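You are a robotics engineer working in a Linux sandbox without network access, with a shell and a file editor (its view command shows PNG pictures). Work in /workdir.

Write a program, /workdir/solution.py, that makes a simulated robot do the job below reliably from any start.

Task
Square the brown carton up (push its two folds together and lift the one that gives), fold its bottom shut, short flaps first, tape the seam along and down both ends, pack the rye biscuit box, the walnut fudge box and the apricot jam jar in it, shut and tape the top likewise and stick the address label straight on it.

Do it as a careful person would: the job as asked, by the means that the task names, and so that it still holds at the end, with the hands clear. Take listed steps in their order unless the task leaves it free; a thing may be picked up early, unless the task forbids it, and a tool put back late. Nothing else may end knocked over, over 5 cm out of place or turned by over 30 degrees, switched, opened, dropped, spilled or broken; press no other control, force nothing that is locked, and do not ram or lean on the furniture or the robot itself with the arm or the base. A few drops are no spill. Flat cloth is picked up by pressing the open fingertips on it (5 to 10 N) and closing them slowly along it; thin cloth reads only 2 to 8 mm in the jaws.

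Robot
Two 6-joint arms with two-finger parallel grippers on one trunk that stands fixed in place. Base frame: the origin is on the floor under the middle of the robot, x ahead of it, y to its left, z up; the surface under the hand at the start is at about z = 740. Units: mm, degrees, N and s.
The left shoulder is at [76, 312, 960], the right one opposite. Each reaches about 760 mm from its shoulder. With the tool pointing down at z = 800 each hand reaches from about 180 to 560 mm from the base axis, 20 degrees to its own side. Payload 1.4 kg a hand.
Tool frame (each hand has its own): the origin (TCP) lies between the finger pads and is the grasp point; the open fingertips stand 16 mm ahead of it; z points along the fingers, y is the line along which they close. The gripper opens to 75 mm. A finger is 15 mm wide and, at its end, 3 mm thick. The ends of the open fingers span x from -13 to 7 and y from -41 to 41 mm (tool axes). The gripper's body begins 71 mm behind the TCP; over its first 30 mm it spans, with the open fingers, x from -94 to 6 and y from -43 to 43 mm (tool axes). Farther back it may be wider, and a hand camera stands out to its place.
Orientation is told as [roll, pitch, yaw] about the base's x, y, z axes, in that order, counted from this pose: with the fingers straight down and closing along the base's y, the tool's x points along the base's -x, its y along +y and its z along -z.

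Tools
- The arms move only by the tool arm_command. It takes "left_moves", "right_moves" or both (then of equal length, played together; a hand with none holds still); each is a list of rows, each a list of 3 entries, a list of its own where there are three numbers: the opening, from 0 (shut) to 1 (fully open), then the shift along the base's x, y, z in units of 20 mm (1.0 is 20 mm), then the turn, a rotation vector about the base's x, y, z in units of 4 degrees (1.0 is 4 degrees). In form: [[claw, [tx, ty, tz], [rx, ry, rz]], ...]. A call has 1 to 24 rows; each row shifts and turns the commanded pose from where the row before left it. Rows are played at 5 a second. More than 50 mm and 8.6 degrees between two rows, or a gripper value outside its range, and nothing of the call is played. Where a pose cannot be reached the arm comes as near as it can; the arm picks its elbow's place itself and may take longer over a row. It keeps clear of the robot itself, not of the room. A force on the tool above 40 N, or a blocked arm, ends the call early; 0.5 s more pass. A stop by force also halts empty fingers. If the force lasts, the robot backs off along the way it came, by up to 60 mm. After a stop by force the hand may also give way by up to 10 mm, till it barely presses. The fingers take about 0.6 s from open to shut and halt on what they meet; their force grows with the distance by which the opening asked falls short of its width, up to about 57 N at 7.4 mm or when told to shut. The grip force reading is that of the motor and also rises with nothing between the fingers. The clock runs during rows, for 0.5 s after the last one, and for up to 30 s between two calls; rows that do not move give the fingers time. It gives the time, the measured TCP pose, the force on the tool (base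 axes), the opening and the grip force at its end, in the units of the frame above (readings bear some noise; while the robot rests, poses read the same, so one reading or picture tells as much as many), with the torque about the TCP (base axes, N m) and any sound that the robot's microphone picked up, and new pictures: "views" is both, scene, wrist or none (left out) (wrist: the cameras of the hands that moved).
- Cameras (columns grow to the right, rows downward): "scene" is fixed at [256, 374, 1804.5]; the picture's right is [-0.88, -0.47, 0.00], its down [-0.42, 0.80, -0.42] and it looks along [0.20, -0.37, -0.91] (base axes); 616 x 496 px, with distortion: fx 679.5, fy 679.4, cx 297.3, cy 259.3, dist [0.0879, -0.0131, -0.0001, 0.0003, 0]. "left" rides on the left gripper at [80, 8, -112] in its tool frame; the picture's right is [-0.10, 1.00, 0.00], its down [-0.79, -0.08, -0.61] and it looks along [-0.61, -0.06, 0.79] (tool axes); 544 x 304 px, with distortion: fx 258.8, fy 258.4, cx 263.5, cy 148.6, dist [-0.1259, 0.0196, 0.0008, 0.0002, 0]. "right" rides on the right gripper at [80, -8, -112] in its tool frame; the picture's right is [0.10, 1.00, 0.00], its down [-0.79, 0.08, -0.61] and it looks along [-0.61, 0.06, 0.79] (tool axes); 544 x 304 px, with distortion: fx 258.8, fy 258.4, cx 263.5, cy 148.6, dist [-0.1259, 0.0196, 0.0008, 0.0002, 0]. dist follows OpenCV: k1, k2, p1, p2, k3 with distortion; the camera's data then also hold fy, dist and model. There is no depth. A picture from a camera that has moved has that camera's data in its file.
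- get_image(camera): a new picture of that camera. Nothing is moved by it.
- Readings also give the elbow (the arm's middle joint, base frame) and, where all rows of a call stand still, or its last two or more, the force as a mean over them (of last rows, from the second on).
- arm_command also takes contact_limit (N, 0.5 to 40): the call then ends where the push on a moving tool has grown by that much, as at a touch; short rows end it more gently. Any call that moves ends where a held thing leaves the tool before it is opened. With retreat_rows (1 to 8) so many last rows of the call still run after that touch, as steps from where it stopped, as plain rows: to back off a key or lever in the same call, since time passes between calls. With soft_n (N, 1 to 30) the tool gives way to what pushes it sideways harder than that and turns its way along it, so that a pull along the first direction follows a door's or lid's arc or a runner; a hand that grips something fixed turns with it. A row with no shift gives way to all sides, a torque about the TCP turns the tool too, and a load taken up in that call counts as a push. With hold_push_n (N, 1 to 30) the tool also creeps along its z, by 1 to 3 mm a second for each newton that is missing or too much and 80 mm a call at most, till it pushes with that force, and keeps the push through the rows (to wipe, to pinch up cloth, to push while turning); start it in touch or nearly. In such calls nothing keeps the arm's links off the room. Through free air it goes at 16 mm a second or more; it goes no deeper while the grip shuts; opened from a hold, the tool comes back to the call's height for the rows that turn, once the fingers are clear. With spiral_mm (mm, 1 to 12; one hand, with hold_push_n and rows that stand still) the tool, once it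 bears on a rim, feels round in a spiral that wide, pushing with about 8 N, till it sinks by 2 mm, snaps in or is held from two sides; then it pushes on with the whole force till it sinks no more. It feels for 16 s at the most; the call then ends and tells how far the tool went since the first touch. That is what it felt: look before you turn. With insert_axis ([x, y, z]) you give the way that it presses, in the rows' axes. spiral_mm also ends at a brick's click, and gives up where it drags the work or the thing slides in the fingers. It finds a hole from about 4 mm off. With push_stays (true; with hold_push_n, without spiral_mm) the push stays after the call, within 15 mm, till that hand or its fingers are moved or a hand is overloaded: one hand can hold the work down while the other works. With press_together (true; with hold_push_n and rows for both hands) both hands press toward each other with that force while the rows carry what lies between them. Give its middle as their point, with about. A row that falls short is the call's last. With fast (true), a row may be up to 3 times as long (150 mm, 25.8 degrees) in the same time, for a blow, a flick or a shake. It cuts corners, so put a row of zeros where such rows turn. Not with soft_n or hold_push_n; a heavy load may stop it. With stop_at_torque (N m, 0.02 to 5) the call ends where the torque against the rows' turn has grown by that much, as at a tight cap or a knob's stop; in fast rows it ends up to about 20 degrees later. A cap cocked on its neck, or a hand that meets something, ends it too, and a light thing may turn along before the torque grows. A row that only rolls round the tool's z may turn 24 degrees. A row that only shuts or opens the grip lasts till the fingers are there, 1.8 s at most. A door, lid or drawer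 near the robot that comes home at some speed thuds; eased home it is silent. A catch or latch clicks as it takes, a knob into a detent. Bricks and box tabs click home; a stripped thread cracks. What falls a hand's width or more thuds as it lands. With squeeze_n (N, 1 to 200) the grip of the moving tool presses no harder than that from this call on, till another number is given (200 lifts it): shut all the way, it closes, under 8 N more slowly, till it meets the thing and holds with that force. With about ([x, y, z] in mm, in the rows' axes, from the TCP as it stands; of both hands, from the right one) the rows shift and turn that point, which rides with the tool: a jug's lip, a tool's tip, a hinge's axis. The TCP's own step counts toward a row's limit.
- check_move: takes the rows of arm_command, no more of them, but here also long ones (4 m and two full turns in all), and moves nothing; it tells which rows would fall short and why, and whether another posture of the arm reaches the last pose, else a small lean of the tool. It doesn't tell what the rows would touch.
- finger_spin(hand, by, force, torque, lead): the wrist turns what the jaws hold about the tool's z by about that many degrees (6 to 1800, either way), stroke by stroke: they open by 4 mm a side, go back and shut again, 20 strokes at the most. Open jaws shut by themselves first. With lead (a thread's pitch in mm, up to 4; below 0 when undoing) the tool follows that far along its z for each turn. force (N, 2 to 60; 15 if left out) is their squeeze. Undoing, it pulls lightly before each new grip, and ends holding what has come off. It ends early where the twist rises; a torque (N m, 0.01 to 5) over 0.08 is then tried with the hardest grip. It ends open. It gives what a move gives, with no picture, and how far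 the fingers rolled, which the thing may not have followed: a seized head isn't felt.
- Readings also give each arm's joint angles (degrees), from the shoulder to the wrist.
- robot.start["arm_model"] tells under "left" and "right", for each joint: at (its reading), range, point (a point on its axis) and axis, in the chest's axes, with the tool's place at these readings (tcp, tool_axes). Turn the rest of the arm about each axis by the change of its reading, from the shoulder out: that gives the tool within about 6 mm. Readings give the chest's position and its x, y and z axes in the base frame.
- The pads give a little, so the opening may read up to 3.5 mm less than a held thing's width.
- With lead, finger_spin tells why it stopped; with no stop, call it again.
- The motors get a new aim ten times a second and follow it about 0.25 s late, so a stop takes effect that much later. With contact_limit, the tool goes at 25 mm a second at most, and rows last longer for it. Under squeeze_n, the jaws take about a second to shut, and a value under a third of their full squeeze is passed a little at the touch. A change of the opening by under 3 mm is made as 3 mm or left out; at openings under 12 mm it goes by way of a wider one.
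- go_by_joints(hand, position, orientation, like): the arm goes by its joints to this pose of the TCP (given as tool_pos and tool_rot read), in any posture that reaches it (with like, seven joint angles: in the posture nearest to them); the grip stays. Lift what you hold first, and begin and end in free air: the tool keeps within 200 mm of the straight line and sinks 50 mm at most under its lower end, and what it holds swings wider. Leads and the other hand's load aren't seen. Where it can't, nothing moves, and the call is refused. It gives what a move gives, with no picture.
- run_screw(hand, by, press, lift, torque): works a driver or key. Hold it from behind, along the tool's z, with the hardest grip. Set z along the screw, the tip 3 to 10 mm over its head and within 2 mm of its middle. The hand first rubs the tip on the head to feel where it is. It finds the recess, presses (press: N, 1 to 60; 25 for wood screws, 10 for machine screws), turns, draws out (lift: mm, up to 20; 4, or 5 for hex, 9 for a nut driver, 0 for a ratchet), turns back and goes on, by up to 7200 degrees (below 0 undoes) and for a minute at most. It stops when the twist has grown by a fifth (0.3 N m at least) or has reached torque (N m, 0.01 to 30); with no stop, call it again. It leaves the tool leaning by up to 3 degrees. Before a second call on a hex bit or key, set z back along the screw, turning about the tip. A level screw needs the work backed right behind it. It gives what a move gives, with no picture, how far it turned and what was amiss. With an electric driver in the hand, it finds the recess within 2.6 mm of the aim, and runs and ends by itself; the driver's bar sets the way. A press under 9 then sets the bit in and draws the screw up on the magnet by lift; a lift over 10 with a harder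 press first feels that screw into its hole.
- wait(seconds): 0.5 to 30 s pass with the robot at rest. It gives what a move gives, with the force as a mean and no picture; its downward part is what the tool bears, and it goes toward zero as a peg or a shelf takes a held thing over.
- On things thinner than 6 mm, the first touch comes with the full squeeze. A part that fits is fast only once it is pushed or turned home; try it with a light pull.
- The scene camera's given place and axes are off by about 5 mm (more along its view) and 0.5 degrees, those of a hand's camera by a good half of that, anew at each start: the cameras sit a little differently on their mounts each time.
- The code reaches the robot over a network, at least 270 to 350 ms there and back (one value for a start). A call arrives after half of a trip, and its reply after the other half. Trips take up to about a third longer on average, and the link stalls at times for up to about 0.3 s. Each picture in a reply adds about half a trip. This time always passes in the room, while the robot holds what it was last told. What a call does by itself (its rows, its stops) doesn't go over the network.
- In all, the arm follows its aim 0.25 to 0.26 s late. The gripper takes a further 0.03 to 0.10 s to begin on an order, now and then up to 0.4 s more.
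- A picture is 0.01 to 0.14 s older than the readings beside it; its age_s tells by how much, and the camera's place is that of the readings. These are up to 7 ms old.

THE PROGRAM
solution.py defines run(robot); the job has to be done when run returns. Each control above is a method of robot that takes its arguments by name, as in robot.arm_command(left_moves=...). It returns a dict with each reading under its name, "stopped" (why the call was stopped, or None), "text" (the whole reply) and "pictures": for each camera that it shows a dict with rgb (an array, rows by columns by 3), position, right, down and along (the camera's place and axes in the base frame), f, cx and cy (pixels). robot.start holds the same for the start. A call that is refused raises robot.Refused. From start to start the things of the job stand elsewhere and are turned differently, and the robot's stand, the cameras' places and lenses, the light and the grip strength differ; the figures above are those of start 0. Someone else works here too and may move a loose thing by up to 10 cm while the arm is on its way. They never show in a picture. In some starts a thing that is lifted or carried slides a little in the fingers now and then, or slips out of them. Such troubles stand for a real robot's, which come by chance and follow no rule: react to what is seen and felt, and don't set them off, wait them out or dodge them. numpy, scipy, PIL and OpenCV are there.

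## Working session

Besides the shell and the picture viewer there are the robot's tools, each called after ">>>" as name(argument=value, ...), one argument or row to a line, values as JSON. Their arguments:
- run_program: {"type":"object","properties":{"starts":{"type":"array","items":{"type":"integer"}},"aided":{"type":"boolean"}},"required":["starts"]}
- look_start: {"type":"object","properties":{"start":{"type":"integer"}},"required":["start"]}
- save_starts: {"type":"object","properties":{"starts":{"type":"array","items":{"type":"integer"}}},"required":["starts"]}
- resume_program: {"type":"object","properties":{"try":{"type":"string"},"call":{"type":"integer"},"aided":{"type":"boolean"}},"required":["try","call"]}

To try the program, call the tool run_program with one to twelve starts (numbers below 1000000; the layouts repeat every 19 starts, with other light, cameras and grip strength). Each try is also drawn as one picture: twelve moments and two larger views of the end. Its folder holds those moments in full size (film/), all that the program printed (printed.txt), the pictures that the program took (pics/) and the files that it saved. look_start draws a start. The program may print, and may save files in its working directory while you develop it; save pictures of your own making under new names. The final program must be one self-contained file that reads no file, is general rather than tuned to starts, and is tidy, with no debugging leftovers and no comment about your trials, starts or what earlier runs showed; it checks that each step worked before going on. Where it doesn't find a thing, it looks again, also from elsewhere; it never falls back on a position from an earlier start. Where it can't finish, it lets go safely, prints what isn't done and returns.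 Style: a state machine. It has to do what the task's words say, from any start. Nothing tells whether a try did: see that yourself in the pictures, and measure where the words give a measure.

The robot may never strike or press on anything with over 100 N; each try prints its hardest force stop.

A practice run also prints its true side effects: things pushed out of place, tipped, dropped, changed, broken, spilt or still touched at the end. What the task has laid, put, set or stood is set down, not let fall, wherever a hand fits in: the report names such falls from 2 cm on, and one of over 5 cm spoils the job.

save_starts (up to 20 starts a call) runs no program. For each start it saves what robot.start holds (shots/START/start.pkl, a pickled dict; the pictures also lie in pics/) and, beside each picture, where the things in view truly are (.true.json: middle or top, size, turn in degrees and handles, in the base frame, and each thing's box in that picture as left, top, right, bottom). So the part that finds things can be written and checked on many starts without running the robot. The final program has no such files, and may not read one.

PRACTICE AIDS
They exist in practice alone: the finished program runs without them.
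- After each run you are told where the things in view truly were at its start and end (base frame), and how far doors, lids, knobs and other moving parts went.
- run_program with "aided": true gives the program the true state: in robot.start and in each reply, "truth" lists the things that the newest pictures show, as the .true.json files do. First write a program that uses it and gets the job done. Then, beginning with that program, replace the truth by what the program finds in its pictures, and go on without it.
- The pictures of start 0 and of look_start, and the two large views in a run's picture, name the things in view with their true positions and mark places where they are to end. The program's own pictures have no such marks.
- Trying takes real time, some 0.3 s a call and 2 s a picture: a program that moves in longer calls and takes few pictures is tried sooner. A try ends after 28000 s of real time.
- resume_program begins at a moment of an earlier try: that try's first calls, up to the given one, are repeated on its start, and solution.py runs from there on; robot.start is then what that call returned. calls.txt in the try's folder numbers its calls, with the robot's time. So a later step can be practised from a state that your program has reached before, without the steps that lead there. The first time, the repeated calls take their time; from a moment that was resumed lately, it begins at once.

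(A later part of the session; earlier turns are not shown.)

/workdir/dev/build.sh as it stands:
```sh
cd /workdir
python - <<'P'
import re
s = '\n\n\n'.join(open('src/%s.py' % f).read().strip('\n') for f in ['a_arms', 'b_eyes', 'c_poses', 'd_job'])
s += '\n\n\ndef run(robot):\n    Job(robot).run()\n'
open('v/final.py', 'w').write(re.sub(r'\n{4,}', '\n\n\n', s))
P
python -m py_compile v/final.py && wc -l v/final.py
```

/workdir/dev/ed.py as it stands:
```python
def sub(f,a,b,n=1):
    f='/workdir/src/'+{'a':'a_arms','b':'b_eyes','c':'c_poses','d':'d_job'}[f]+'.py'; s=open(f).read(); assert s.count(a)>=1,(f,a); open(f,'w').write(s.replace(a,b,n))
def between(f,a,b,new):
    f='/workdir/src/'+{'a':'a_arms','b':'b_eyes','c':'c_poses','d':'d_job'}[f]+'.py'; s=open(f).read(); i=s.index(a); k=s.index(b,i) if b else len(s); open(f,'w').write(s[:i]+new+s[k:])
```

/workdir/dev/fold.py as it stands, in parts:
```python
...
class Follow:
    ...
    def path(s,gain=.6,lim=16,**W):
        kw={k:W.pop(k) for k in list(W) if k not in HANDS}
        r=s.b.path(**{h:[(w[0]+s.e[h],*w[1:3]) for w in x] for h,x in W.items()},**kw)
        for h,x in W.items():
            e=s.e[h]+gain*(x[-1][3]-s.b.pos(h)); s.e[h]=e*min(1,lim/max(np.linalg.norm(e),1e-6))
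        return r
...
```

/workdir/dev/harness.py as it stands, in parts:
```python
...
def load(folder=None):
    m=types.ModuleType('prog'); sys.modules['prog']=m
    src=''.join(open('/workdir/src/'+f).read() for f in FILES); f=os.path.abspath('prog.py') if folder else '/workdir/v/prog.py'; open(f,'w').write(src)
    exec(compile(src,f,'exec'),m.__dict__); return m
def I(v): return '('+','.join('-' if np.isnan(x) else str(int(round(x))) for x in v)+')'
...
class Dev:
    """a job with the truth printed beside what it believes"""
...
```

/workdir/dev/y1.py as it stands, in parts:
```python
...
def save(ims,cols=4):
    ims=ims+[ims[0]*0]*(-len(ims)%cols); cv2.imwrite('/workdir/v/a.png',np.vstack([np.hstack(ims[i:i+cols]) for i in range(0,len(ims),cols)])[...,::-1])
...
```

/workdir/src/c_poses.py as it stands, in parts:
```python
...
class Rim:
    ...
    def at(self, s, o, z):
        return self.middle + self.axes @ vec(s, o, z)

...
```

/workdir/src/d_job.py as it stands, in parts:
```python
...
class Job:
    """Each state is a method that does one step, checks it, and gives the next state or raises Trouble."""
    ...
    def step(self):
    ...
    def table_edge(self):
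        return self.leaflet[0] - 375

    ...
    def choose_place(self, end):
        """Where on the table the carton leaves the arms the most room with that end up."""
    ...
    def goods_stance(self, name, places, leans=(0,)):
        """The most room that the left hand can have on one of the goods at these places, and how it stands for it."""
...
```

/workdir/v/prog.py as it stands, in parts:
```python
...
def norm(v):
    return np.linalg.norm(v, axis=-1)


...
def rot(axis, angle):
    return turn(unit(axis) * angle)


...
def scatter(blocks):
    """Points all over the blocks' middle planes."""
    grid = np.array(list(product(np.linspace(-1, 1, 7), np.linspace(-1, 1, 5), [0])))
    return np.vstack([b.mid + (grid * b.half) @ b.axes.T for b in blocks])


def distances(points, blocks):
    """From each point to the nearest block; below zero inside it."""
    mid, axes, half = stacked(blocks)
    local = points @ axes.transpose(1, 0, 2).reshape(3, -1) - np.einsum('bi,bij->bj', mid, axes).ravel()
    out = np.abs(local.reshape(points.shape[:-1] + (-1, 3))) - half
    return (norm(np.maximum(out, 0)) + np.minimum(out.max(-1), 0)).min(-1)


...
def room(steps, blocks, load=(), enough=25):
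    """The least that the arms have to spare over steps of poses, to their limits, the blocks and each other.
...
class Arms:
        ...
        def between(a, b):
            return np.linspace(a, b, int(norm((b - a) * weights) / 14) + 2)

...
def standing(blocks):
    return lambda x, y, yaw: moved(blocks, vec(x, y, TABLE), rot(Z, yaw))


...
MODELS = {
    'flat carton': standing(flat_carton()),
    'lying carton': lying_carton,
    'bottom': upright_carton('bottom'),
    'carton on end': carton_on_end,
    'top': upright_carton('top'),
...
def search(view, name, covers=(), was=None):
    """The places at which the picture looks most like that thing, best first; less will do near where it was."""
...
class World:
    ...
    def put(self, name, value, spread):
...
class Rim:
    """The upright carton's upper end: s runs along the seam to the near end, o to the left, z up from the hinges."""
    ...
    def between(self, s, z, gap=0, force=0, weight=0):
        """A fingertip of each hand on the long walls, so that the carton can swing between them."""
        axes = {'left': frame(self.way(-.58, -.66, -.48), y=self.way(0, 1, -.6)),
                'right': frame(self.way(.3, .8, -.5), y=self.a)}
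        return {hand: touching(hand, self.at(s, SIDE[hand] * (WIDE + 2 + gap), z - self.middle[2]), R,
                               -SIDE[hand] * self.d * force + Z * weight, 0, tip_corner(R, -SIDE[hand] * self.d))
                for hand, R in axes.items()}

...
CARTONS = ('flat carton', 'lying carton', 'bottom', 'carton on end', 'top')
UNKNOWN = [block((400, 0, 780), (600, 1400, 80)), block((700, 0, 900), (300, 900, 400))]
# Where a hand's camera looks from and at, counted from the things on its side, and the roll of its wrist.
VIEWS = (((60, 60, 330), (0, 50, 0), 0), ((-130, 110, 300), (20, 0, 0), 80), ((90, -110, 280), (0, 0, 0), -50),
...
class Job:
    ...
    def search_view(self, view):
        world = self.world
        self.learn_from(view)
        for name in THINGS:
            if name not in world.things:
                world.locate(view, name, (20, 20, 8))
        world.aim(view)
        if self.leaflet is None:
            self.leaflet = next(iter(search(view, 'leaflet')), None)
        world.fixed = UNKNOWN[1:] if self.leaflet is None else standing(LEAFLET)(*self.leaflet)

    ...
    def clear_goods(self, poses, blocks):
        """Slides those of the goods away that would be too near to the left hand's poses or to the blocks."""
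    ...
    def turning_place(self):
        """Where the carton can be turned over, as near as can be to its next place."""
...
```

```bash
cd /workdir; cat > solution.py <<'E'
import sys; sys.path.insert(0,'/workdir/dev')
from harness import *
def run(robot):
    d=Dev(robot); j=d.j; P=d.P
    sv=P.Job.search_view
    def f(j,v):
        sv(j,v); print(v.camera,'leaflet',j.leaflet,{k[:6]:I(j.world[k]) for k in j.world.things})
    P.Job.search_view=f
    j.step()
    print({k:I(t.get('centre',[0])) for k,t in d.r.T.items() if 'flap' not in k and 'wall' not in k})
E
sed -n 505,537p src/d_job.py; sed -n 945,990p src/d_job.py; sed -n 331,341p src/d_job.py; sed -n 1039,1061p src/d_job.py; sed -n 579,590p src/d_job.py; sed -n 614,626p src/d_job.py;  sed -n 299,306p src/c_poses.py
```

```text
    def work_steps(self, rim):
        """The poses at which folding and taping that end come nearest to limits: without the gun, and with it."""
        folding = [rim.spreading(40, 64, 4), rim.folding_near(0, 24), rim.folding_far(0, 12), rim.folding_far(90),
                   {'left': rim.on_creased(94), 'right': rim.fork(-8, 0, 10)}, {'left': rim.pinch_left(-8, .6, 50)},
                   {'left': rim.pinch_left(48), 'right': rim.fork(-8, 0, 10)}, {'left': rim.on_left(14, 12)},
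                   {'left': rim.on_left(90, 2, 24), 'right': rim.on_right(-12, 25)},
                   {'right': rim.on_right(90, force=13)}]
        if rim.end == 'top':
            folding += [{'left': rim.inside(*way[0])} for way in WAYS_IN.values()]
        taping = [{'left': rim.holding(2, 18), 'right': rim.taping(-130, -50, 12)}]
        taping += [{'left': rim.holding_aside(3, 14), 'right': rim.taping(*step)}
                   for step in TAPE_END[2::3] + TAPE_CUT[-1:]]
        return folding, taping

    def choose_place(self, end):
        """Where on the table the carton leaves the arms the most room with that end up."""
        blocks = self.world.blocks('lying carton', 'bottom', 'top')

        def spare(place):
            rim = Rim(end, *place)
            feet = np.array([rim.at(s, o, 760 - RIM[end]) for s in (-105, -50, 0, 50, 105) for o in (-80, 0, 80)])
            least = min(distances(feet, blocks).min() - 6, rim.at(60, -45, 0)[0] - self.table_edge())
            if least > -5:
                folding, taping = self.work_steps(rim)
                least = min(least, room(taping, blocks, gun_balls()))
                least = min(least, room(folding, blocks) + 5)
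            return least - norm((vec(*place) - (430, 25, 149)) / (20, 20, 2))

        place = max(product((410, 435, 460), (-10, 15, 40), (144, 150, 156)), key=spare)
        for by in ((12, 15, 3), (6, 8, 1.5)):
            place = max([place] + [place + sign * step for step in np.diag(by) for sign in (1, -1)], key=spare)
        return vec(*place)


    # ------------------------------------------------------------ turning over and packing

    def swing_over(self, start, end, height):
        """Lifts the carton between two fingertips off its middle, so that it swings a quarter turn, and sets it down.

        start and end are each a rim, the fingertips' place along its seam and their height.
        """
        arms, (rim, s, z), (goal, end_s, end_z) = self.arms, start, end
        arms.together([rim.between(s, z, 22)], step=15, learn=.9)
        arms.together([rim.between(s, z), rim.between(s, z, 0, 18)], step=5, rest=1)
        arms.together([rim.between(s, height, 0, 18, .45)], step=6, rest=2)
        arms.together([goal.between(end_s + 30 * np.sign(s), height, 0, 18, .45)], step=10)
        arms.together([goal.between(end_s, end_z, 0, 18)], step=6)
        arms.together([goal.between(end_s, end_z), goal.between(end_s, end_z, 25)], step=8)

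    def turning_place(self):
        """Where the carton can be turned over, as near as can be to its next place."""
        self.place = self.choose_place('top')
        blocks = self.world.blocks(*CARTONS)

        def merit(shift):
            goal = Rim('top', *(self.place + shift))
            clear = distances(scatter(MODELS['top'](*(self.place + shift), 0, 0, 0, 0, 0)), blocks).min()
            spare = room([goal.between(8, 843, 25), goal.between(-29, 886, 25)], blocks, enough=15)
            return min(spare, clear - 20) - norm(shift) / 8

        return Rim('top', *(self.place + max(product((0, -20, -40), (0, 20, 40, 60, -20), (0,)), key=merit)))

    def leave_upright(self, rim):
        self.arms.together([rim.between(0, 960, 40)], step=20)
        self.world.forget(*CARTONS)
        self.world.put('top', (*rim.middle[:2], rim.seam, 0, 0, 0, 0, 0), 1)
        return 'place_carton'

    def turn_over(self):
        """Swings the carton onto its far end wall, and from there onto its bottom."""
        rim, goal = self.rim(), self.turning_place()
        for hand, pose in rim.between(45, 940, 40).items():
            self.travel(hand, pose)
        self.check_there(self.end, *HANDS)
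        self.swing_over((rim, 45, 860), (goal, -29, 886), 945)
        self.end = 'top'
        self.swing_over((goal, 8, 843), (goal, 0, 838), 900)
        return self.leave_upright(goal)

    def clear_goods(self, poses, blocks):
        """Slides those of the goods away that would be too near to the left hand's poses or to the blocks."""
        middles, radii = balls('left', np.array([solve('left', pose.p, pose.R)[0] for pose in poses]), 0)
        for name in sorted(GOODS, key=lambda name: self.world[name][0]):
            def spare(place, name=name):
                own = MODELS[name](*place)
                return min((distances(middles, own) - radii).min(), distances(scatter(blocks), own).min()) - 8

            if spare(self.world[name]) < 4:
                self.shift_goods(name, spare)

    def shift_goods(self, name, spare):
        """Takes one of the goods just over the table to a free place nearby, where spare(place) is ample."""
        arms, start = self.arms, self.look_for(name)
        blocks = self.world.blocks(name) + [PLATFORM]

        def merit(shift):
            clear = [distances(scatter(MODELS[name](*at)), blocks).min() for at in np.linspace(start, start + shift, 5)]
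            least = min(spare(start + shift), clear[-1] - 12, start[0] + shift[0] - self.table_edge() - 20, 15)
            if least > -5:
                least = min(least, self.goods_stance(name, [start + shift])[0] + 6)
            return least - norm(shift) / 30 - 5 * max(min(clear[0] - 2, 10) - min(clear), 0)

        turns = (0,) if name == JAR else (-25, 0, 25)
        shift = max(product(range(-120, 91, 30), range(-90, 181, 30), turns), key=merit)
        _, *stance = self.goods_stance(name, [start, start + shift], (0, 6, 12, 20, 30, -8, -14, -20, -27))
        start = self.grip_goods(name, *stance)
        arms.move(left=[goods_grip(name, at, *stance, 10, 0) for at in (start, start + shift)], step=12, learn=.6)
        self.world.put(name, start + shift, 1)
        arms.move(left=goods_grip(name, start + shift, *stance, 0, 0), step=5)
        self.check_held(name)
        arms.jaws('left', 1)
        arms.shift('left', Z * 80, step=15)

    def view_carton(self, spread):
        """Looks at the upright carton from the scene camera and with both hands."""
        rim = self.rim()
        target = rim.at(0, 0, -10)
        views = [self.view_from('right', rim.at(-40, -260, 170), target),
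                 self.view_from('left', rim.at(230, 170, 170), target)]
        views = self.shots('scene') + views
        if not self.look(self.end, spread, views):
            raise Trouble('the carton is not to be seen')
        return views

    def is_askew(self, least):
    def draw_carton(self):
        arms, state = self.arms, self.world[self.end]
        self.tries['drawn', self.end] += 1
        rim, goal = self.rim(), Rim(self.end, *self.place, state[3])
        self.travel('left', rim.pinch_top(state[6], .6, 65))
        self.check_there(self.end, *HANDS)
        arms.move(left=rim.pinch_top(state[6], .6), step=10, learn=.7)
        arms.move(left=rim.pinch_top(state[6]), rest=3)
        arms.move(left=goal.pinch_top(0), step=8, swing=2.5, learn=1)
        arms.move(left=goal.pinch_top(0))
        self.world.put(self.end, (*self.place, *state[3:6], min(state[6], 3), state[7]), 1)

    def true_up(self):
    def between(self, s, z, gap=0, force=0, weight=0):
        """A fingertip of each hand on the long walls, so that the carton can swing between them."""
        axes = {'left': frame(self.way(-.58, -.66, -.48), y=self.way(0, 1, -.6)),
                'right': frame(self.way(.3, .8, -.5), y=self.a)}
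        return {hand: touching(hand, self.at(s, SIDE[hand] * (WIDE + 2 + gap), z - self.middle[2]), R,
                               -SIDE[hand] * self.d * force + Z * weight, 0, tip_corner(R, -SIDE[hand] * self.d))
                for hand, R in axes.items()}
```

>>> run_program(
  starts=[185],
  aided=true,
)

```text
start 185: the program ran to its end; ended at 67 s after 22 calls; force stops 0; side effects: none; picture: runs/157_start185/film.png
truly, at the start (base frame, mm): brown carton middle [344.0, 83.0, 742.0], turned -83.0 degrees; rye biscuit box middle [333.0, 250.0, 760.0], turned -179.0 degrees; brown carton inside top [297.0, 78.0, 818.0], turned -83.0 degrees; walnut fudge box middle [223.0, 294.0, 758.0], turned -80.0 degrees; apricot jam jar middle [456.0, 313.0, 765.0], turned -113.0 degrees; address label middle [401.0, -246.0, 815.0], turned -87.0 degrees; brown carton back bottom flap middle [271.0, -76.0, 751.0], turned to 0.0 degrees (shut 90.0, open 0.0); brown carton back wall middle [362.0, -65.0, 751.0], turned to 178.0 degrees (shut 90.0, open 0.0); brown carton front bottom flap middle [253.0, 73.0, 742.0], turned to 0.0 degrees (shut 90.0, open 0.0); brown carton left bottom flap middle [254.0, 98.0, 748.0], turned to 0.0 degrees (shut 90.0, open 0.0); brown carton left wall middle [341.0, 108.0, 748.0], turned to 2.0 degrees (shut 90.0, open 0.0); brown carton back top flap middle [453.0, -54.0, 751.0], turned to 0.0 degrees (shut 90.0, open 0.0); brown carton front top flap middle [435.0, 94.0, 742.0], turned to 0.0 degrees (shut 90.0, open 0.0); brown carton left top flap middle [428.0, 119.0, 748.0], turned to 0.0 degrees (shut 90.0, open 0.0); label feeder middle [431.0, -244.0, 777.0], turned -87.0 degrees; parcel leaflet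 middle [669.0, -6.0, 873.0], turned -94.0 degrees
truly, at the end (base frame, mm): brown carton middle [344.0, 83.0, 742.0], turned -83.0 degrees; rye biscuit box middle [333.0, 250.0, 760.0], turned -179.0 degrees; brown carton inside top [297.0, 78.0, 818.0], turned -83.0 degrees; walnut fudge box middle [223.0, 294.0, 758.0], turned -80.0 degrees; apricot jam jar middle [456.0, 313.0, 765.0], turned -113.0 degrees; address label middle [401.0, -246.0, 815.0], turned -87.0 degrees; red tape gun middle [363.0, -420.0, 769.0], turned -7.0 degrees; label feeder middle [431.0, -244.0, 777.0], turned -87.0 degrees
truly, parts that move: brown carton back bottom flap turns from 90 (shut) to 0 (open) degrees: 0 at the start, 0 to 0 on the way, 0 at the end; brown carton back wall turns from 90 (shut) to 0 (open) degrees: 178 at the start, 178 to 178 on the way, 178 at the end; brown carton front bottom flap turns from 90 (shut) to 0 (open) degrees: 0 at the start, 0 to 0 on the way, 0 at the end; brown carton left bottom flap turns from 90 (shut) to 0 (open) degrees: 0 at the start, 0 to 0 on the way, 0 at the end; brown carton left wall turns from 90 (shut) to 0 (open) degrees: 2 at the start, 2 to 2 on the way, 2 at the end; brown carton back top flap turns from 90 (shut) to 0 (open) degrees: 0 at the start, 0 to 0 on the way, 0 at the end; brown carton front top flap turns from 90 (shut) to 0 (open) degrees: 0 at the start, 0 to 0 on the way, 0 at the end; brown carton left top flap turns from 90 (shut) to 0 (open) degrees: 0 at the start, 0 to 0 on the way, 0 at the end
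scene leaflet [ 176. -616.  -93.] {'flat c': '(354,85,-83)', 'feeder': '(446,-240,-84)', 'gun': '(377,-412,-1)', 'walnut': '(232,295,-79)', 'aprico': '(463,317,0)'}
left leaflet [ 176. -616.  -93.] {'flat c': '(349,86,-83)', 'feeder': '(441,-239,-84)', 'gun': '(371,-411,-1)', 'walnut': '(227,294,-80)', 'aprico': '(460,316,0)'}
left leaflet [ 176. -616.  -93.] {'flat c': '(355,88,-82)', 'feeder': '(447,-238,-84)', 'gun': '(378,-408,-1)', 'walnut': '(232,296,-79)', 'aprico': '(465,318,-1)', 'rye bi': '(345,254,-178)'}
left leaflet [ 176. -616.  -93.] {'flat c': '(356,89,-82)', 'feeder': '(447,-237,-85)', 'gun': '(378,-407,-1)', 'walnut': '(233,297,-79)', 'aprico': '(465,318,-1)', 'rye bi': '(344,254,-178)'}
left leaflet [ 176. -616.  -93.] {'flat c': '(354,90,-83)', 'feeder': '(446,-236,-85)', 'gun': '(376,-407,-1)', 'walnut': '(232,298,-79)', 'aprico': '(464,319,-1)', 'rye bi': '(343,255,-178)'}
left leaflet [ 176. -616.  -93.] {'flat c': '(354,90,-83)', 'feeder': '(446,-236,-85)', 'gun': '(376,-406,-1)', 'walnut': '(232,298,-80)', 'aprico': '(464,319,-1)', 'rye bi': '(343,255,-178)'}
left leaflet [ 176. -616.  -93.] {'flat c': '(354,90,-83)', 'feeder': '(445,-236,-85)', 'gun': '(376,-406,-1)', 'walnut': '(232,299,-80)', 'aprico': '(464,319,-1)', 'rye bi': '(343,255,-178)'}
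survey: the right arm finds no free way
{'brown carton': '(344,83,742)', 'rye biscuit box': '(333,250,760)', 'inside': '(0)', 'walnut fudge box': '(223,294,758)', 'apricot jam jar': '(456,313,765)', 'address label': '(401,-246,815)', 'label feeder': '(431,-244,777)', 'parcel leaflet': '(669,-6,873)', 'red tape gun': '(363,-420,769)'}
```

```bash
cd /workdir; cp v/sol_155.py solution.py; ls runs/155_start190/film; cd runs/155_start190; sed -n 255,290p calls.txt | tr '\n' ';'; ls pics | grep png | tail -32 | tr '\n' ' '
```

```text
00_0s.png
01_53s.png
02_110s.png
03_155s.png
04_241s.png
05_333s.png
06_388s.png
07_494s.png
08_548s.png
09_644s.png
10_756s.png
11_896s.png
255 643.6 s get_image;256 644.4 s get_image;257 644.9 s get_image;258 647.5 s arm_command;259 651.4 s arm_command;260 655.8 s arm_command;261 658.1 s arm_command;262 661.5 s arm_command;263 664.7 s arm_command;264 666.5 s arm_command;265 670.5 s arm_command;266 673.8 s arm_command;267 675.3 s arm_command;268 678.5 s arm_command;269 681.4 s arm_command;270 683.7 s arm_command;271 687.7 s arm_command;272 688.1 s get_image;273 691.5 s arm_command;274 691.9 s get_image;275 692.5 s get_image;276 699.2 s arm_command;277 701.0 s arm_command;278 703.0 s arm_command;279 704.5 s arm_command;280 706.3 s arm_command;281 708.4 s arm_command;282 711.9 s arm_command;283 715.8 s arm_command;284 716.2 s get_image;285 721.6 s arm_command;286 722.0 s get_image;287 727.5 s arm_command;288 727.9 s get_image;289 733.3 s arm_command;290 738.8 s arm_command;216_left.png 236_scene.png 237_left.png 242_right.png 243_scene.png 247_scene.png 248_right.png 256_left.png 287_right.png 289_left.png 290_scene.png 293_scene.png 294_left.png 295_right.png 311_right.png 313_left.png 314_scene.png 323_scene.png 325_left.png 327_right.png 330_scene.png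 332_left.png 334_right.png 337_scene.png 339_left.png 341_right.png 344_scene.png 346_left.png 348_right.png 351_scene.png 353_left.png 355_right.png 
```

```bash
cd /workdir; cat > /tmp/t190.py <<'E'
import sys,pickle,types,numpy as np,json,glob
sys.path.insert(0,'/workdir/dev')
from harness import *
from itertools import product
P=load()
L={}
for f in glob.glob('/workdir/shots/*/pics/000_*.true.json'):
    d=json.load(open(f)); d=d if isinstance(d,list) else d.get('things',d)
    for t in d:
        if t['name']=='parcel leaflet': L[int(f.split('/')[3])%19]=(I(t['centre'][:2]),t['yaw'])
print(L)
T={}
for f in glob.glob('/workdir/shots/190/pics/000_*.true.json'):
    d=json.load(open(f)); d=d if isinstance(d,list) else d.get('things',d)
    for t in d: T[t['name']]=t
print({k:(I(t['centre']),t['yaw']) for k,t in T.items() if 'centre' in t and 'flap' not in k and 'wall' not in k})
st=pickle.load(open('/workdir/shots/190/start.pkl','rb'))
j=P.Job(types.SimpleNamespace(start=st,Refused=KeyError)); w=j.world
for n,k in ((P.FUDGE,P.FUDGE),(P.JAR,P.JAR),('feeder','label feeder')): w.put(n,(*T[k]['centre'][:2],T[k]['yaw']),1)
w.put(P.RYE,(476,265,T[P.RYE]['yaw']),1); w.put('gun',(448,-539,0),1)
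t=T['parcel leaflet']; yaw=t['yaw']; j.leaflet=np.r_[np.array(t['centre'][:2])-(P.rot(P.Z,yaw)@[0,76,0])[:2],yaw]; w.fixed=P.standing(P.LEAFLET)(*j.leaflet)
print('bottom',j.choose_place('bottom')); pl=j.choose_place('top'); print('top',pl,j.table_edge())
blocks=w.blocks(*P.CARTONS)
for shift in product((0,-20,-40,20),(0,20,40,60,-20),(0,)):
    goal=P.Rim('top',*(pl+shift))
    clear=P.distances(P.scatter(P.MODELS['top'](*(pl+shift),0,0,0,0,0)),blocks).min()
    spare=P.room([goal.between(8,843,25),goal.between(-29,886,25)],blocks,enough=15)
    print(shift,round(clear),round(spare),round(min(spare,clear-20)-P.norm(shift)/8,1))
E
timeout 100 python3 /tmp/t190.py; grep -n "clear_goods" src/d_job.py; sed -n 342,375p src/d_job.py; sed -n 538,578p src/d_job.py; sed -n 930,944p src/d_job.py
```

```text
{14: ('(669,-6)', -94.0), 8: ('(639,38)', -90.0), 5: ('(660,48)', -91.0), 7: ('(705,-70)', -90.0), 11: ('(705,30)', -90.0), 13: ('(684,47)', -90.0), 18: ('(673,76)', -95.0), 4: ('(691,33)', -95.0), 1: ('(653,90)', -90.0)}
{'brown carton': ('(464,-26,742)', -94.0), 'rye biscuit box': ('(474,175,760)', -97.0), 'walnut fudge box': ('(352,171,758)', -72.0), 'apricot jam jar': ('(603,167,765)', -63.0), 'address label': ('(590,-358,815)', -83.0), 'label feeder': ('(621,-355,777)', -83.0)}
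331:    def clear_goods(self, poses, blocks):
354:        self.clear_goods([sleeve.finger('left', -112, z) for z in (3, 30)],
    def make_room(self):
        """Draws the flat carton to where both hands fit beside its folds, with the goods out of the way."""
        arms, world = self.arms, self.world
        place = world['flat carton']
        if self.tries['drawn', 'flat'] >= 5 or min(self.squeezing_stance(place)[0], self.later_room(place) + 3) > 8:
            return 'square'
        self.tries['drawn', 'flat'] += 1
        with world.without(*GOODS):
            self.place = goal = self.roomier_place(place)
            sleeve = Sleeve(*goal, *self.squeezing_stance(goal)[1:])
            slide = max(SLIDES, key=lambda shift: min(self.sliding_room(goal, shift), 10) + shift / 100)
        swept = [b for at in np.linspace(place, goal, 4)[1:] for b in MODELS['flat carton'](*at)]
        self.clear_goods([sleeve.finger('left', -112, z) for z in (3, 30)],
                         swept + lying_carton(*(goal + sleeve.u * slide), 135, 0))
        if norm(goal - place) < 8:
            return 'square'
        shifts = {hand: Sleeve(*goal).on_top(hand) - Sleeve(*place).on_top(hand) for hand in HANDS}
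        press = {hand: -Z * (5 + 9 * norm(shifts[hand]) / max(map(norm, shifts.values()))) for hand in HANDS}
        drag = {hand: press[hand] + .5 * norm(press[hand]) * at_most(shifts[hand] / 10, 1) for hand in HANDS}
        stance = self.stance(lambda *stance: [Sleeve(*at, *stance).pressing(0, drag) for at in (place, goal)])[1:]
        way = [Sleeve(*at, *stance) for at in np.linspace(place, goal, 5)]
        for hand, pose in way[0].pressing(30).items():
            self.travel(hand, pose)
        self.check_there('flat carton', *HANDS)
        arms.together([way[0].pressing(0), way[0].pressing(0, press)], step=6)
        arms.together([sleeve.pressing(0, drag) for sleeve in way], step=8, swing=3, learn=1)
        arms.trim = {hand: trim * (1, 1, 0) for hand, trim in arms.trim.items()}
        arms.together([way[-1].pressing(0, drag)], step=8)
        arms.untrim()
        arms.together([way[-1].pressing(0, press), way[-1].pressing(0), way[-1].pressing(90)], step=12)
        world.put('flat carton', goal, 1)
        self.look_at_flat((15, 15, 5))
        return 'make_room'

    def stand_up(self):
        """Takes the carton by its upper bottom flap and stands it on its top flaps."""
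        arms, world = self.arms, self.world
        x, y, yaw, _, _ = world['lying carton']
        middle = vec(x, y, 820)
        self.park('left')
        views = [self.view_from('right', middle + rot(Z, yaw + 90) @ vec(-190, -130, 220), middle)]
        if not self.look('lying carton', (12, 12, 5, 12, 3), self.shots('scene') + views):
            raise Trouble('the carton is not to be seen')
        x, y, yaw, angle, _ = world['lying carton']
        if angle < 66:
            raise Trouble('the walls sank back')
        azimuth = yaw + 90
        hinge = upper_hinge(x, y, yaw, angle)
        blocks = world.blocks('lying carton')
        spare, dip = max((room([{'right': pose} for pose in scooping(hinge, azimuth, dip)], blocks, enough=10)
                          - dip / 10, dip) for dip in SCOOP_DIPS)
        if spare < -18 and self.later_room(vec(x, y, yaw)) > spare + 12 and self.tries['begun', 'overbend'] < 3:
            return 'overbend'
        self.place = self.choose_place('bottom')
        rim = Rim('bottom', *self.place)
        last = max((78, 70, 62, 54), key=lambda last: min(slack('right', rim.tipped(95, last)), 6) + last / 20)
        way = scooping(hinge, azimuth, dip)
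        self.travel('right', way[0])
        self.check_there('lying carton', 'right')
        arms.move(right=way[1:3], step=10)
        arms.move(right=way[3:] + [way[-1]._replace(grip=0)], step=5, rest=3)
        if not 1 < arms.gap('right') < 14:
            raise Trouble('the flap is not in the fingers')
        hinge = hinge + heading(azimuth) * 10
        lifted = flap_pinch(hinge + Z * 25, azimuth, dip)
        hanging = flap_pinch(vec(*hinge[:2], TABLE + 265), azimuth, 66)
        arms.move(right=[lifted, hanging, rim.tipped(55, last, 28)], step=15, swing=4, learn=.7)
        world.forget('lying carton')
        arms.move(right=[rim.tipped(tilt, last, lift) for tilt, lift in (
            (55, 4), (65, 3), (75, 2), (85, -1), (90, -7))], step=8, learn=0)
        arms.jaws('right', .6)
        arms.shift('right', -arms.goal('right').R[:, 2] * 55, step=15)
        world.put('bottom', (*self.place, angle - 90, 0, 0, (90 - last) * .4 - 4, 0), 1)
        return 'place_carton'

    def check_seam(self):
        """Looks whether the flaps stay shut; if the strip did not come off whole, another one is laid."""
        self.view_carton((8, 8, 3, 3, 1, 1, 8, 8))
        rim, taped, self.taped = self.rim(), self.taped, False
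        if min(self.world[self.end][6:]) < 64:
            raise Trouble('the flaps sprang open again')
        self.tries['taped', self.end] += 1
        if not taped and self.tries['taped', self.end] < 3:
            self.set_flaps(90, 90, 90, 90)
            self.travel('left', rim.holding(50))
            self.arms.move(left=[rim.holding(10), rim.holding(2, 18)], step=6)
            return 'fetch_gun'
        self.set_flaps(90, 90, 90, 90)
        self.tick(f'fold and tape the {self.end}')
        return 'turn_over' if self.end == 'bottom' else 'return_gun'Traceback (most recent call last):
  File "/tmp/t190.py", line 21, in <module>
    t=T['parcel leaflet']; yaw=t['yaw']; j.leaflet=np.r_[np.array(t['centre'][:2])-(P.rot(P.Z,yaw)@[0,76,0])[:2],yaw]; w.fixed=P.standing(P.LEAFLET)(*j.leaflet)
      ~^^^^^^^^^^^^^^^^^^
KeyError: 'parcel leaflet'
```

```bash
cd /workdir/runs/155_start190/pics; python3 -c "
from PIL import Image
a=[Image.open(f) for f in ('293_scene.png','314_scene.png','313_left.png','311_right.png')]
m=Image.new('RGB',(1232,800)); m.paste(a[0],(0,0)); m.paste(a[1],(616,0)); m.paste(a[2],(0,496)); m.paste(a[3],(616,496)); m.save('/tmp/m.png')"
```

```text
(no output)
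```

View /tmp/m.png

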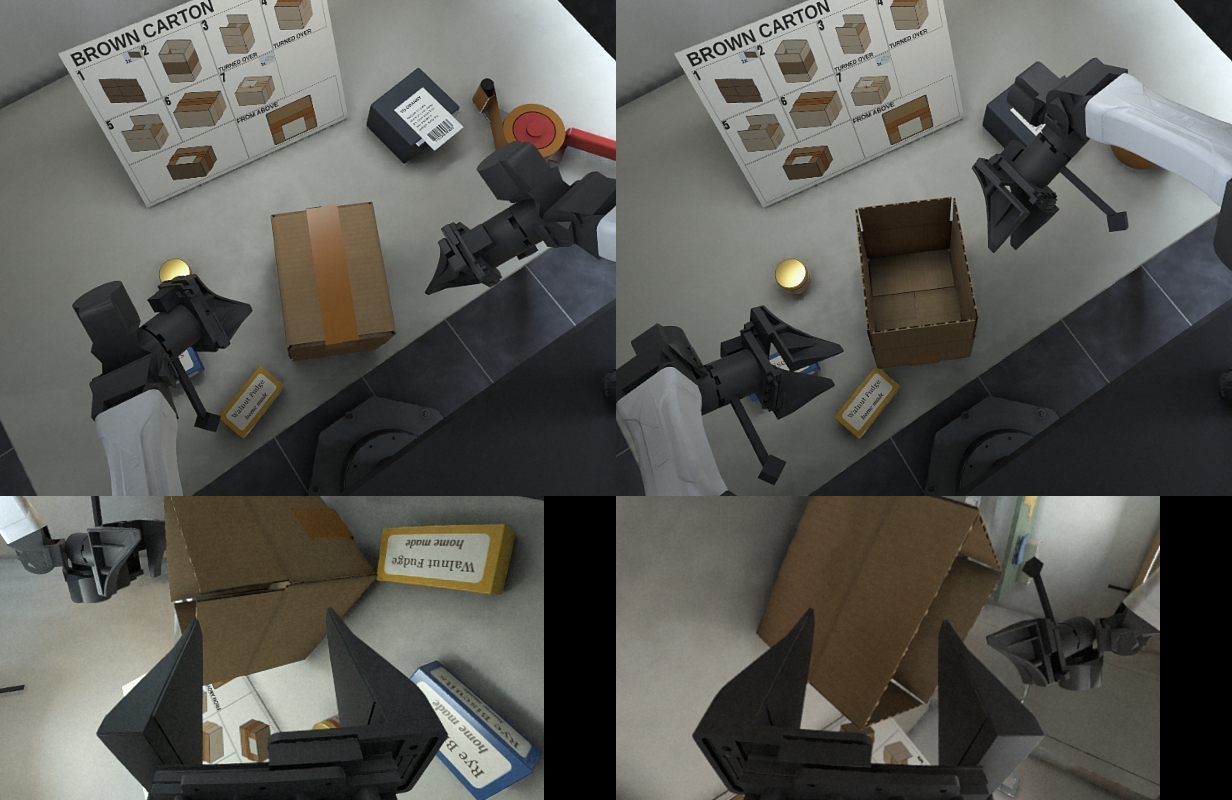

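```bash
cd /workdir/dev; grep -h "parcel leaflet middle" ../runs/*/*.txt 2>/dev/null | head -2 | cut -c1-100; cat > /tmp/e.py <<'E'
import sys; sys.path.insert(0,'/workdir/dev')
from ed import *
sub('d',"""            self.leaflet = next(iter(search(view, 'leaflet')), None)
""","""            self.leaflet = next((at for at in search(view, 'leaflet') if at[0] > LEAFLET_BEYOND), None)
""")
sub('d',"""# Where a hand's camera looks from and at, counted""","""LEAFLET_BEYOND = 450  # the leaflet stands at the back of the table
# Where a hand's camera looks from and at, counted""")
sub('d',"""        self.place = self.choose_place('top')
        blocks = self.world.blocks(*CARTONS)

        def merit(shift):
            goal = Rim('top', *(self.place + shift))
            clear = distances(scatter(MODELS['top'](*(self.place + shift), 0, 0, 0, 0, 0)), blocks).min()
            spare = room([goal.between(8, 843, 25), goal.between(-29, 886, 25)], blocks, enough=15)
            return min(spare, clear - 20) - norm(shift) / 8
""","""        self.place = self.choose_place('top')
        blocks = self.world.blocks(*CARTONS)

        def merit(shift):
            goal = Rim('top', *(self.place + shift))
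            clear = distances(scatter(goal.landing()), blocks).min()
            spare = room([goal.between(8, 843, 25), goal.between(-29, 886, 25)], blocks, enough=15)
            return min(spare, clear - 10) - norm(shift) / 8
""")
sub('d',"""        rim, goal = self.rim(), self.turning_place()
        for hand, pose in rim.between(45, 940, 40).items():
""","""        goal = self.turning_place()
        self.clear_goods([goal.between(8, 843, 25)['left']], goal.landing())
        rim, goal = self.rim(), self.turning_place()
        for hand, pose in rim.between(45, 940, 40).items():
""")
sub('c',"""    def between(self, s, z, gap=0""","""    def landing(self):
        \"\"\"The room that the carton takes as it is swung down here from its near end.\"\"\"
        return [b for s in (0, 28) for b in MODELS[self.end](*self.at(s, 0, 0)[:2], self.seam, 0, 0, 0, 0, 0)]

    def between(self, s, z, gap=0""")
E
cp -r ../src /tmp/src_155; python3 /tmp/e.py; cd ..; sed -i "s/^t=T\['parcel leaflet'\]/t=dict(centre=(760,-40),yaw=-90)/; s/P.MODELS\['top'\](\*(pl+shift),0,0,0,0,0)),blocks).min()/P.MODELS['top'](*(pl+shift),0,0,0,0,0)),blocks).min(); c2=P.distances(P.scatter(goal.landing()),blocks).min()/; s/print(shift,round(clear)/print(shift,round(c2),round(clear)/" /tmp/t190.py; echo "g=j.turning_place(); print(g.middle,g.seam)" >> /tmp/t190.py; timeout 100 python3 /tmp/t190.py; sed -n 167,181p src/c_poses.py
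```

```text
{14: ('(669,-6)', -94.0), 8: ('(639,38)', -90.0), 5: ('(660,48)', -91.0), 7: ('(705,-70)', -90.0), 11: ('(705,30)', -90.0), 13: ('(684,47)', -90.0), 18: ('(673,76)', -95.0), 4: ('(691,33)', -95.0), 1: ('(653,90)', -90.0)}
{'brown carton': ('(464,-26,742)', -94.0), 'rye biscuit box': ('(474,175,760)', -97.0), 'walnut fudge box': ('(352,171,758)', -72.0), 'apricot jam jar': ('(603,167,765)', -63.0), 'address label': ('(590,-358,815)', -83.0), 'label feeder': ('(621,-355,777)', -83.0)}
bottom [460. -18. 147.]
top [454.  40. 150.] 309.0
(0, 0, 0) -6 2 15 -18.2
(0, 20, 0) -6 -6 15 -28.5
(0, 40, 0) -6 -6 15 -31.0
(0, 60, 0) -6 -6 15 -33.5
(0, -20, 0) -6 14 15 -8.5
(-20, 0, 0) -7 -6 15 -28.5
(-20, 20, 0) -7 -6 15 -29.5
(-20, 40, 0) -6 -6 15 -31.6
(-20, 60, 0) -6 -6 15 -33.9
(-20, -20, 0) -7 -4 15 -27.8
(-40, 0, 0) -7 -7 15 -31.9
(-40, 20, 0) -7 -7 15 -32.5
(-40, 40, 0) -7 -6 15 -33.1
(-40, 60, 0) -6 -6 15 -35.0
(-40, -20, 0) -7 -7 15 -32.5
(20, 0, 0) -3 18 15 -4.1
(20, 20, 0) -6 8 15 -15.6
(20, 40, 0) -6 -3 15 -28.2
(20, 60, 0) -6 -4 15 -32.3
(20, -20, 0) -1 25 15 1.4
[454.  40. 848.] 150.0
class Rim:
    """The upright carton's upper end: s runs along the seam to the near end, o to the left, z up from the hinges."""

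    def __init__(self, end, x, y, seam, skew=0):
        self.end, self.seam, self.skew = end, seam, skew
        self.middle, self.axes = vec(x, y, RIM[end]), seam_axes(seam)
        self.a, self.d = self.axes[:, 0], self.axes[:, 1]

    def at(self, s, o, z):
        return self.middle + self.axes @ vec(s, o, z)

    def way(self, s, o, z):
        return self.axes @ vec(s, o, z)

    def flap(self, name, angle, reach, along, gap):
```

```bash
cd /workdir/dev; cat > /tmp/e.py <<'E'
import sys; sys.path.insert(0,'/workdir/dev')
from ed import *
sub('d',"""        goal = self.turning_place()
        self.clear_goods([goal.between(8, 843, 25)['left']], goal.landing())
        rim, goal = self.rim(), self.turning_place()
""","""        rim, goal = self.rim(), self.turning_place()
        self.clear_goods([goal.between(-29, 886, 25)['left']], goal.landing())
""")
sub('c',"for s in (0, 28)","for s in (0, 15)")
sub('d',"min(spare, clear - 10) - norm(shift) / 8","min(spare, clear - 14) - norm(shift) / 8")
E
python3 /tmp/e.py; cd ..; cat > /tmp/tall.py <<'E'
import sys,pickle,types,numpy as np,json,glob
sys.path.insert(0,'/workdir/dev')
from harness import *
from multiprocessing import Pool
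P=load()
S={}
for f in glob.glob('/workdir/shots/*/pics/000_*.true.json'):
    d=json.load(open(f)); d=d if isinstance(d,list) else d.get('things',d); n=int(f.split('/')[3])
    for t in d: S.setdefault(n%19,{})[t['name']]=t; S[n%19]['n']=n
def one(k):
    T=S[k]; st=pickle.load(open(f'/workdir/shots/{T["n"]}/start.pkl','rb'))
    j=P.Job(types.SimpleNamespace(start=st,Refused=KeyError)); w=j.world
    for n,kk in ((P.FUDGE,P.FUDGE),(P.JAR,P.JAR),(P.RYE,P.RYE),('feeder','label feeder')):
        if kk in T: w.put(n,(*T[kk]['centre'][:2],T[kk]['yaw']),1)
    t=T.get('parcel leaflet',dict(centre=(T['brown carton']['centre'][0]+300,0),yaw=-90)); yaw=t['yaw']; j.leaflet=np.r_[np.array(t['centre'][:2])-(P.rot(P.Z,yaw)@[0,76,0])[:2],yaw]; w.fixed=P.standing(P.LEAFLET)(*j.leaflet)
    b=j.choose_place('bottom'); w.put('bottom',(*b,0,90,90,90,90),1)
    g=j.turning_place(); o=[]
    def sg(name,spare):
        start=w[name]; o.append((name[:4],round(spare(start)),round(j.goods_stance(name,[start],(0,6,12,20,30,-8,-14,-20,-27))[0])))
    j.shift_goods=sg
    j.clear_goods([g.between(-29,886,25)['left']],g.landing())
    return k,I(b),I(j.place),I(g.middle[:2]),o
with Pool(8) as p:
    for r in p.map(one,sorted(S)): print(*r)
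E
OMP_NUM_THREADS=1 timeout 80 python3 /tmp/tall.py; sed -n '/def draw_back/,/def recover/p;/def goods_stance/,/def shift_goods/p' src/d_job.py
```

```text
    def goods_stance(self, name, places, leans=(0,)):
        """The most room that the left hand can have on one of the goods at these places, and how it stands for it."""
        blocks = self.world.blocks(name)

        def merit(swing, lean):
            azimuth = wrap(places[0][2] + swing)
            steps = [{'left': goods_grip(name, place, swing, lean, lift)} for place in places for lift in (0, 80)]
            awkward = abs(azimuth + 10) / 45 + abs(lean) / 15 + (lean * sin(azimuth)) ** 2 / 50
            return room(steps, blocks, enough=15) - awkward

        swings = np.arange(-90, 91, 15) - places[0][2] if name == JAR else (0, 180)
        return max((merit(*stance), *stance) for stance in product(swings, leans))

    def grip_goods(self, name, *stance):
        """Comes down on one of the goods and takes it; gives its place."""
        arms, world, place = self.arms, self.world, self.world[name]
        self.travel('left', goods_grip(name, place, *stance, 80))
        if not self.look(name, (4, 4, 3), self.shots('left', 'scene')):
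            self.look_for(name)
            self.travel('left', goods_grip(name, place, *stance, 80))
        off = vec(*(world[name] - place)[:2], 0 if name == JAR else wrap(world[name][2] - place[2], 180))
        if norm(off) > 15:
            raise Trouble(f'the {name} is not where it was')
        place = place + off
        arms.move(left=goods_grip(name, place, *stance, 45), step=15, learn=.8)
        if arms.move(left=goods_grip(name, place, *stance), step=5, contact_limit=10):
            raise Trouble(f'the fingers came down on the {name}')
        arms.jaws('left', 0, squeeze_n=30)
        self.check_held(name)
        return place

    def check_held(self, name):
        _, width, height = GOODS[name]
        if not height - 6 < self.arms.gap('left') < width + 15:
            raise Trouble(f'the {name} is not in the fingers')

    def shift_goods(self, name, spare):
    def draw_back(self, hand):
        """Takes the hand off what it works on; what it carries stays in it."""
        arms = self.arms
        arms.untrim(hand)
        p, R, grip, _ = arms.pose(hand)
        if arms.gap(hand) < 8 and self.failed != 'lay_label':
            arms.load[hand] = ()
        if norm(p - self.parks[hand].p) > 30 and p[2] < 1020:
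            back = 0 if arms.load[hand] else -R[:, 2] * 45
            up = Z * np.clip(1020 - p[2], 0, 180 if arms.load[hand] else 70)
            with suppress(Blocked):
                arms.move(**{hand: Pose(p, R, 0 if arms.load[hand] else min(grip + .2, 1))}, rest=2)
            for to in (p + back, p + back + up):
                with suppress(Blocked):
                    arms.move(**{hand: Pose(to, R)}, step=12)

    def recover(self):multiprocessing.pool.RemoteTraceback: 
"""
Traceback (most recent call last):
  File "/tmp/tall.py", line 15, in one
    t=T.get('parcel leaflet',dict(centre=(T['brown carton']['centre'][0]+300,0),yaw=-90)); yaw=t['yaw']; j.leaflet=np.r_[np.array(t['centre'][:2])-(P.rot(P.Z,yaw)@[0,76,0])[:2],yaw]; w.fixed=P.standing(P.LEAFLET)(*j.leaflet)
                                          ~^^^^^^^^^^^^^^^^
KeyError: 'brown carton'
"""

The above exception was the direct cause of the following exception:

Traceback (most recent call last):
  File "/tmp/tall.py", line 24, in <module>
    for r in p.map(one,sorted(S)): print(*r)
             ~~~~~^^^^^^^^^^^^^^^
KeyError: 'brown carton'
```

```bash
cd /workdir; sed -i "s/t=T.get('parcel leaflet',dict(centre=(T\['brown carton'\]\['centre'\]\[0\]+300,0),yaw=-90))/t=T.get('parcel leaflet',dict(centre=(700,0),yaw=-90))/" /tmp/tall.py; OMP_NUM_THREADS=1 timeout 80 python3 /tmp/tall.py; bash dev/build.sh; cp v/final.py solution.py; cp v/final.py v/sol_158.py; awk 'length>120' solution.py | head -3; python3 -m pyflakes solution.py 2>&1 | head -3; diff v/sol_155.py solution.py
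```

```text
0 (460,-18,147) (435,15,144) (435,-5) [('waln', -6, 5)]
1 (422,-10,146) (422,-2,144) (402,-2) []
2 (435,15,148) (435,15,148) (435,15) []
3 (441,15,150) (435,15,148) (435,15) []
4 (429,55,150) (435,48,153) (435,68) []
5 (423,32,150) (429,25,150) (409,25) []
6 (429,40,150) (435,40,150) (415,60) []
7 (441,15,150) (435,15,148) (435,15) []
8 (410,5,144) (410,5,144) (390,5) []
9 (429,30,150) (435,32,150) (435,72) []
10 (441,15,150) (435,15,148) (435,15) []
11 (441,15,150) (435,15,148) (435,15) []
12 (441,15,150) (435,15,148) (435,15) []
13 (441,15,150) (435,15,148) (435,15) []
14 (435,30,150) (435,15,148) (415,15) []
15 (441,15,150) (435,15,148) (435,15) []
16 (435,22,150) (435,15,148) (435,15) []
17 (423,48,150) (435,40,150) (435,60) []
18 (416,55,156) (441,55,156) (421,75) []
2728 v/final.py
python3.13: No module named pyflakes
1340a1341,1344
>     def landing(self):
>         """The room that the carton takes as it is swung down here from its near end."""
>         return [b for s in (0, 15) for b in MODELS[self.end](*self.at(s, 0, 0)[:2], self.seam, 0, 0, 0, 0, 0)]
> 
1358a1363
> LEAFLET_BEYOND = 450  # the leaflet stands at the back of the table
1580c1585
<             self.leaflet = next(iter(search(view, 'leaflet')), None)
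---
>             self.leaflet = next((at for at in search(view, 'leaflet') if at[0] > LEAFLET_BEYOND), None)
2319c2324
<             clear = distances(scatter(MODELS['top'](*(self.place + shift), 0, 0, 0, 0, 0)), blocks).min()
---
>             clear = distances(scatter(goal.landing()), blocks).min()
2321c2326
<             return min(spare, clear - 20) - norm(shift) / 8
---
>             return min(spare, clear - 14) - norm(shift) / 8
2333a2339
>         self.clear_goods([goal.between(-29, 886, 25)['left']], goal.landing())
```

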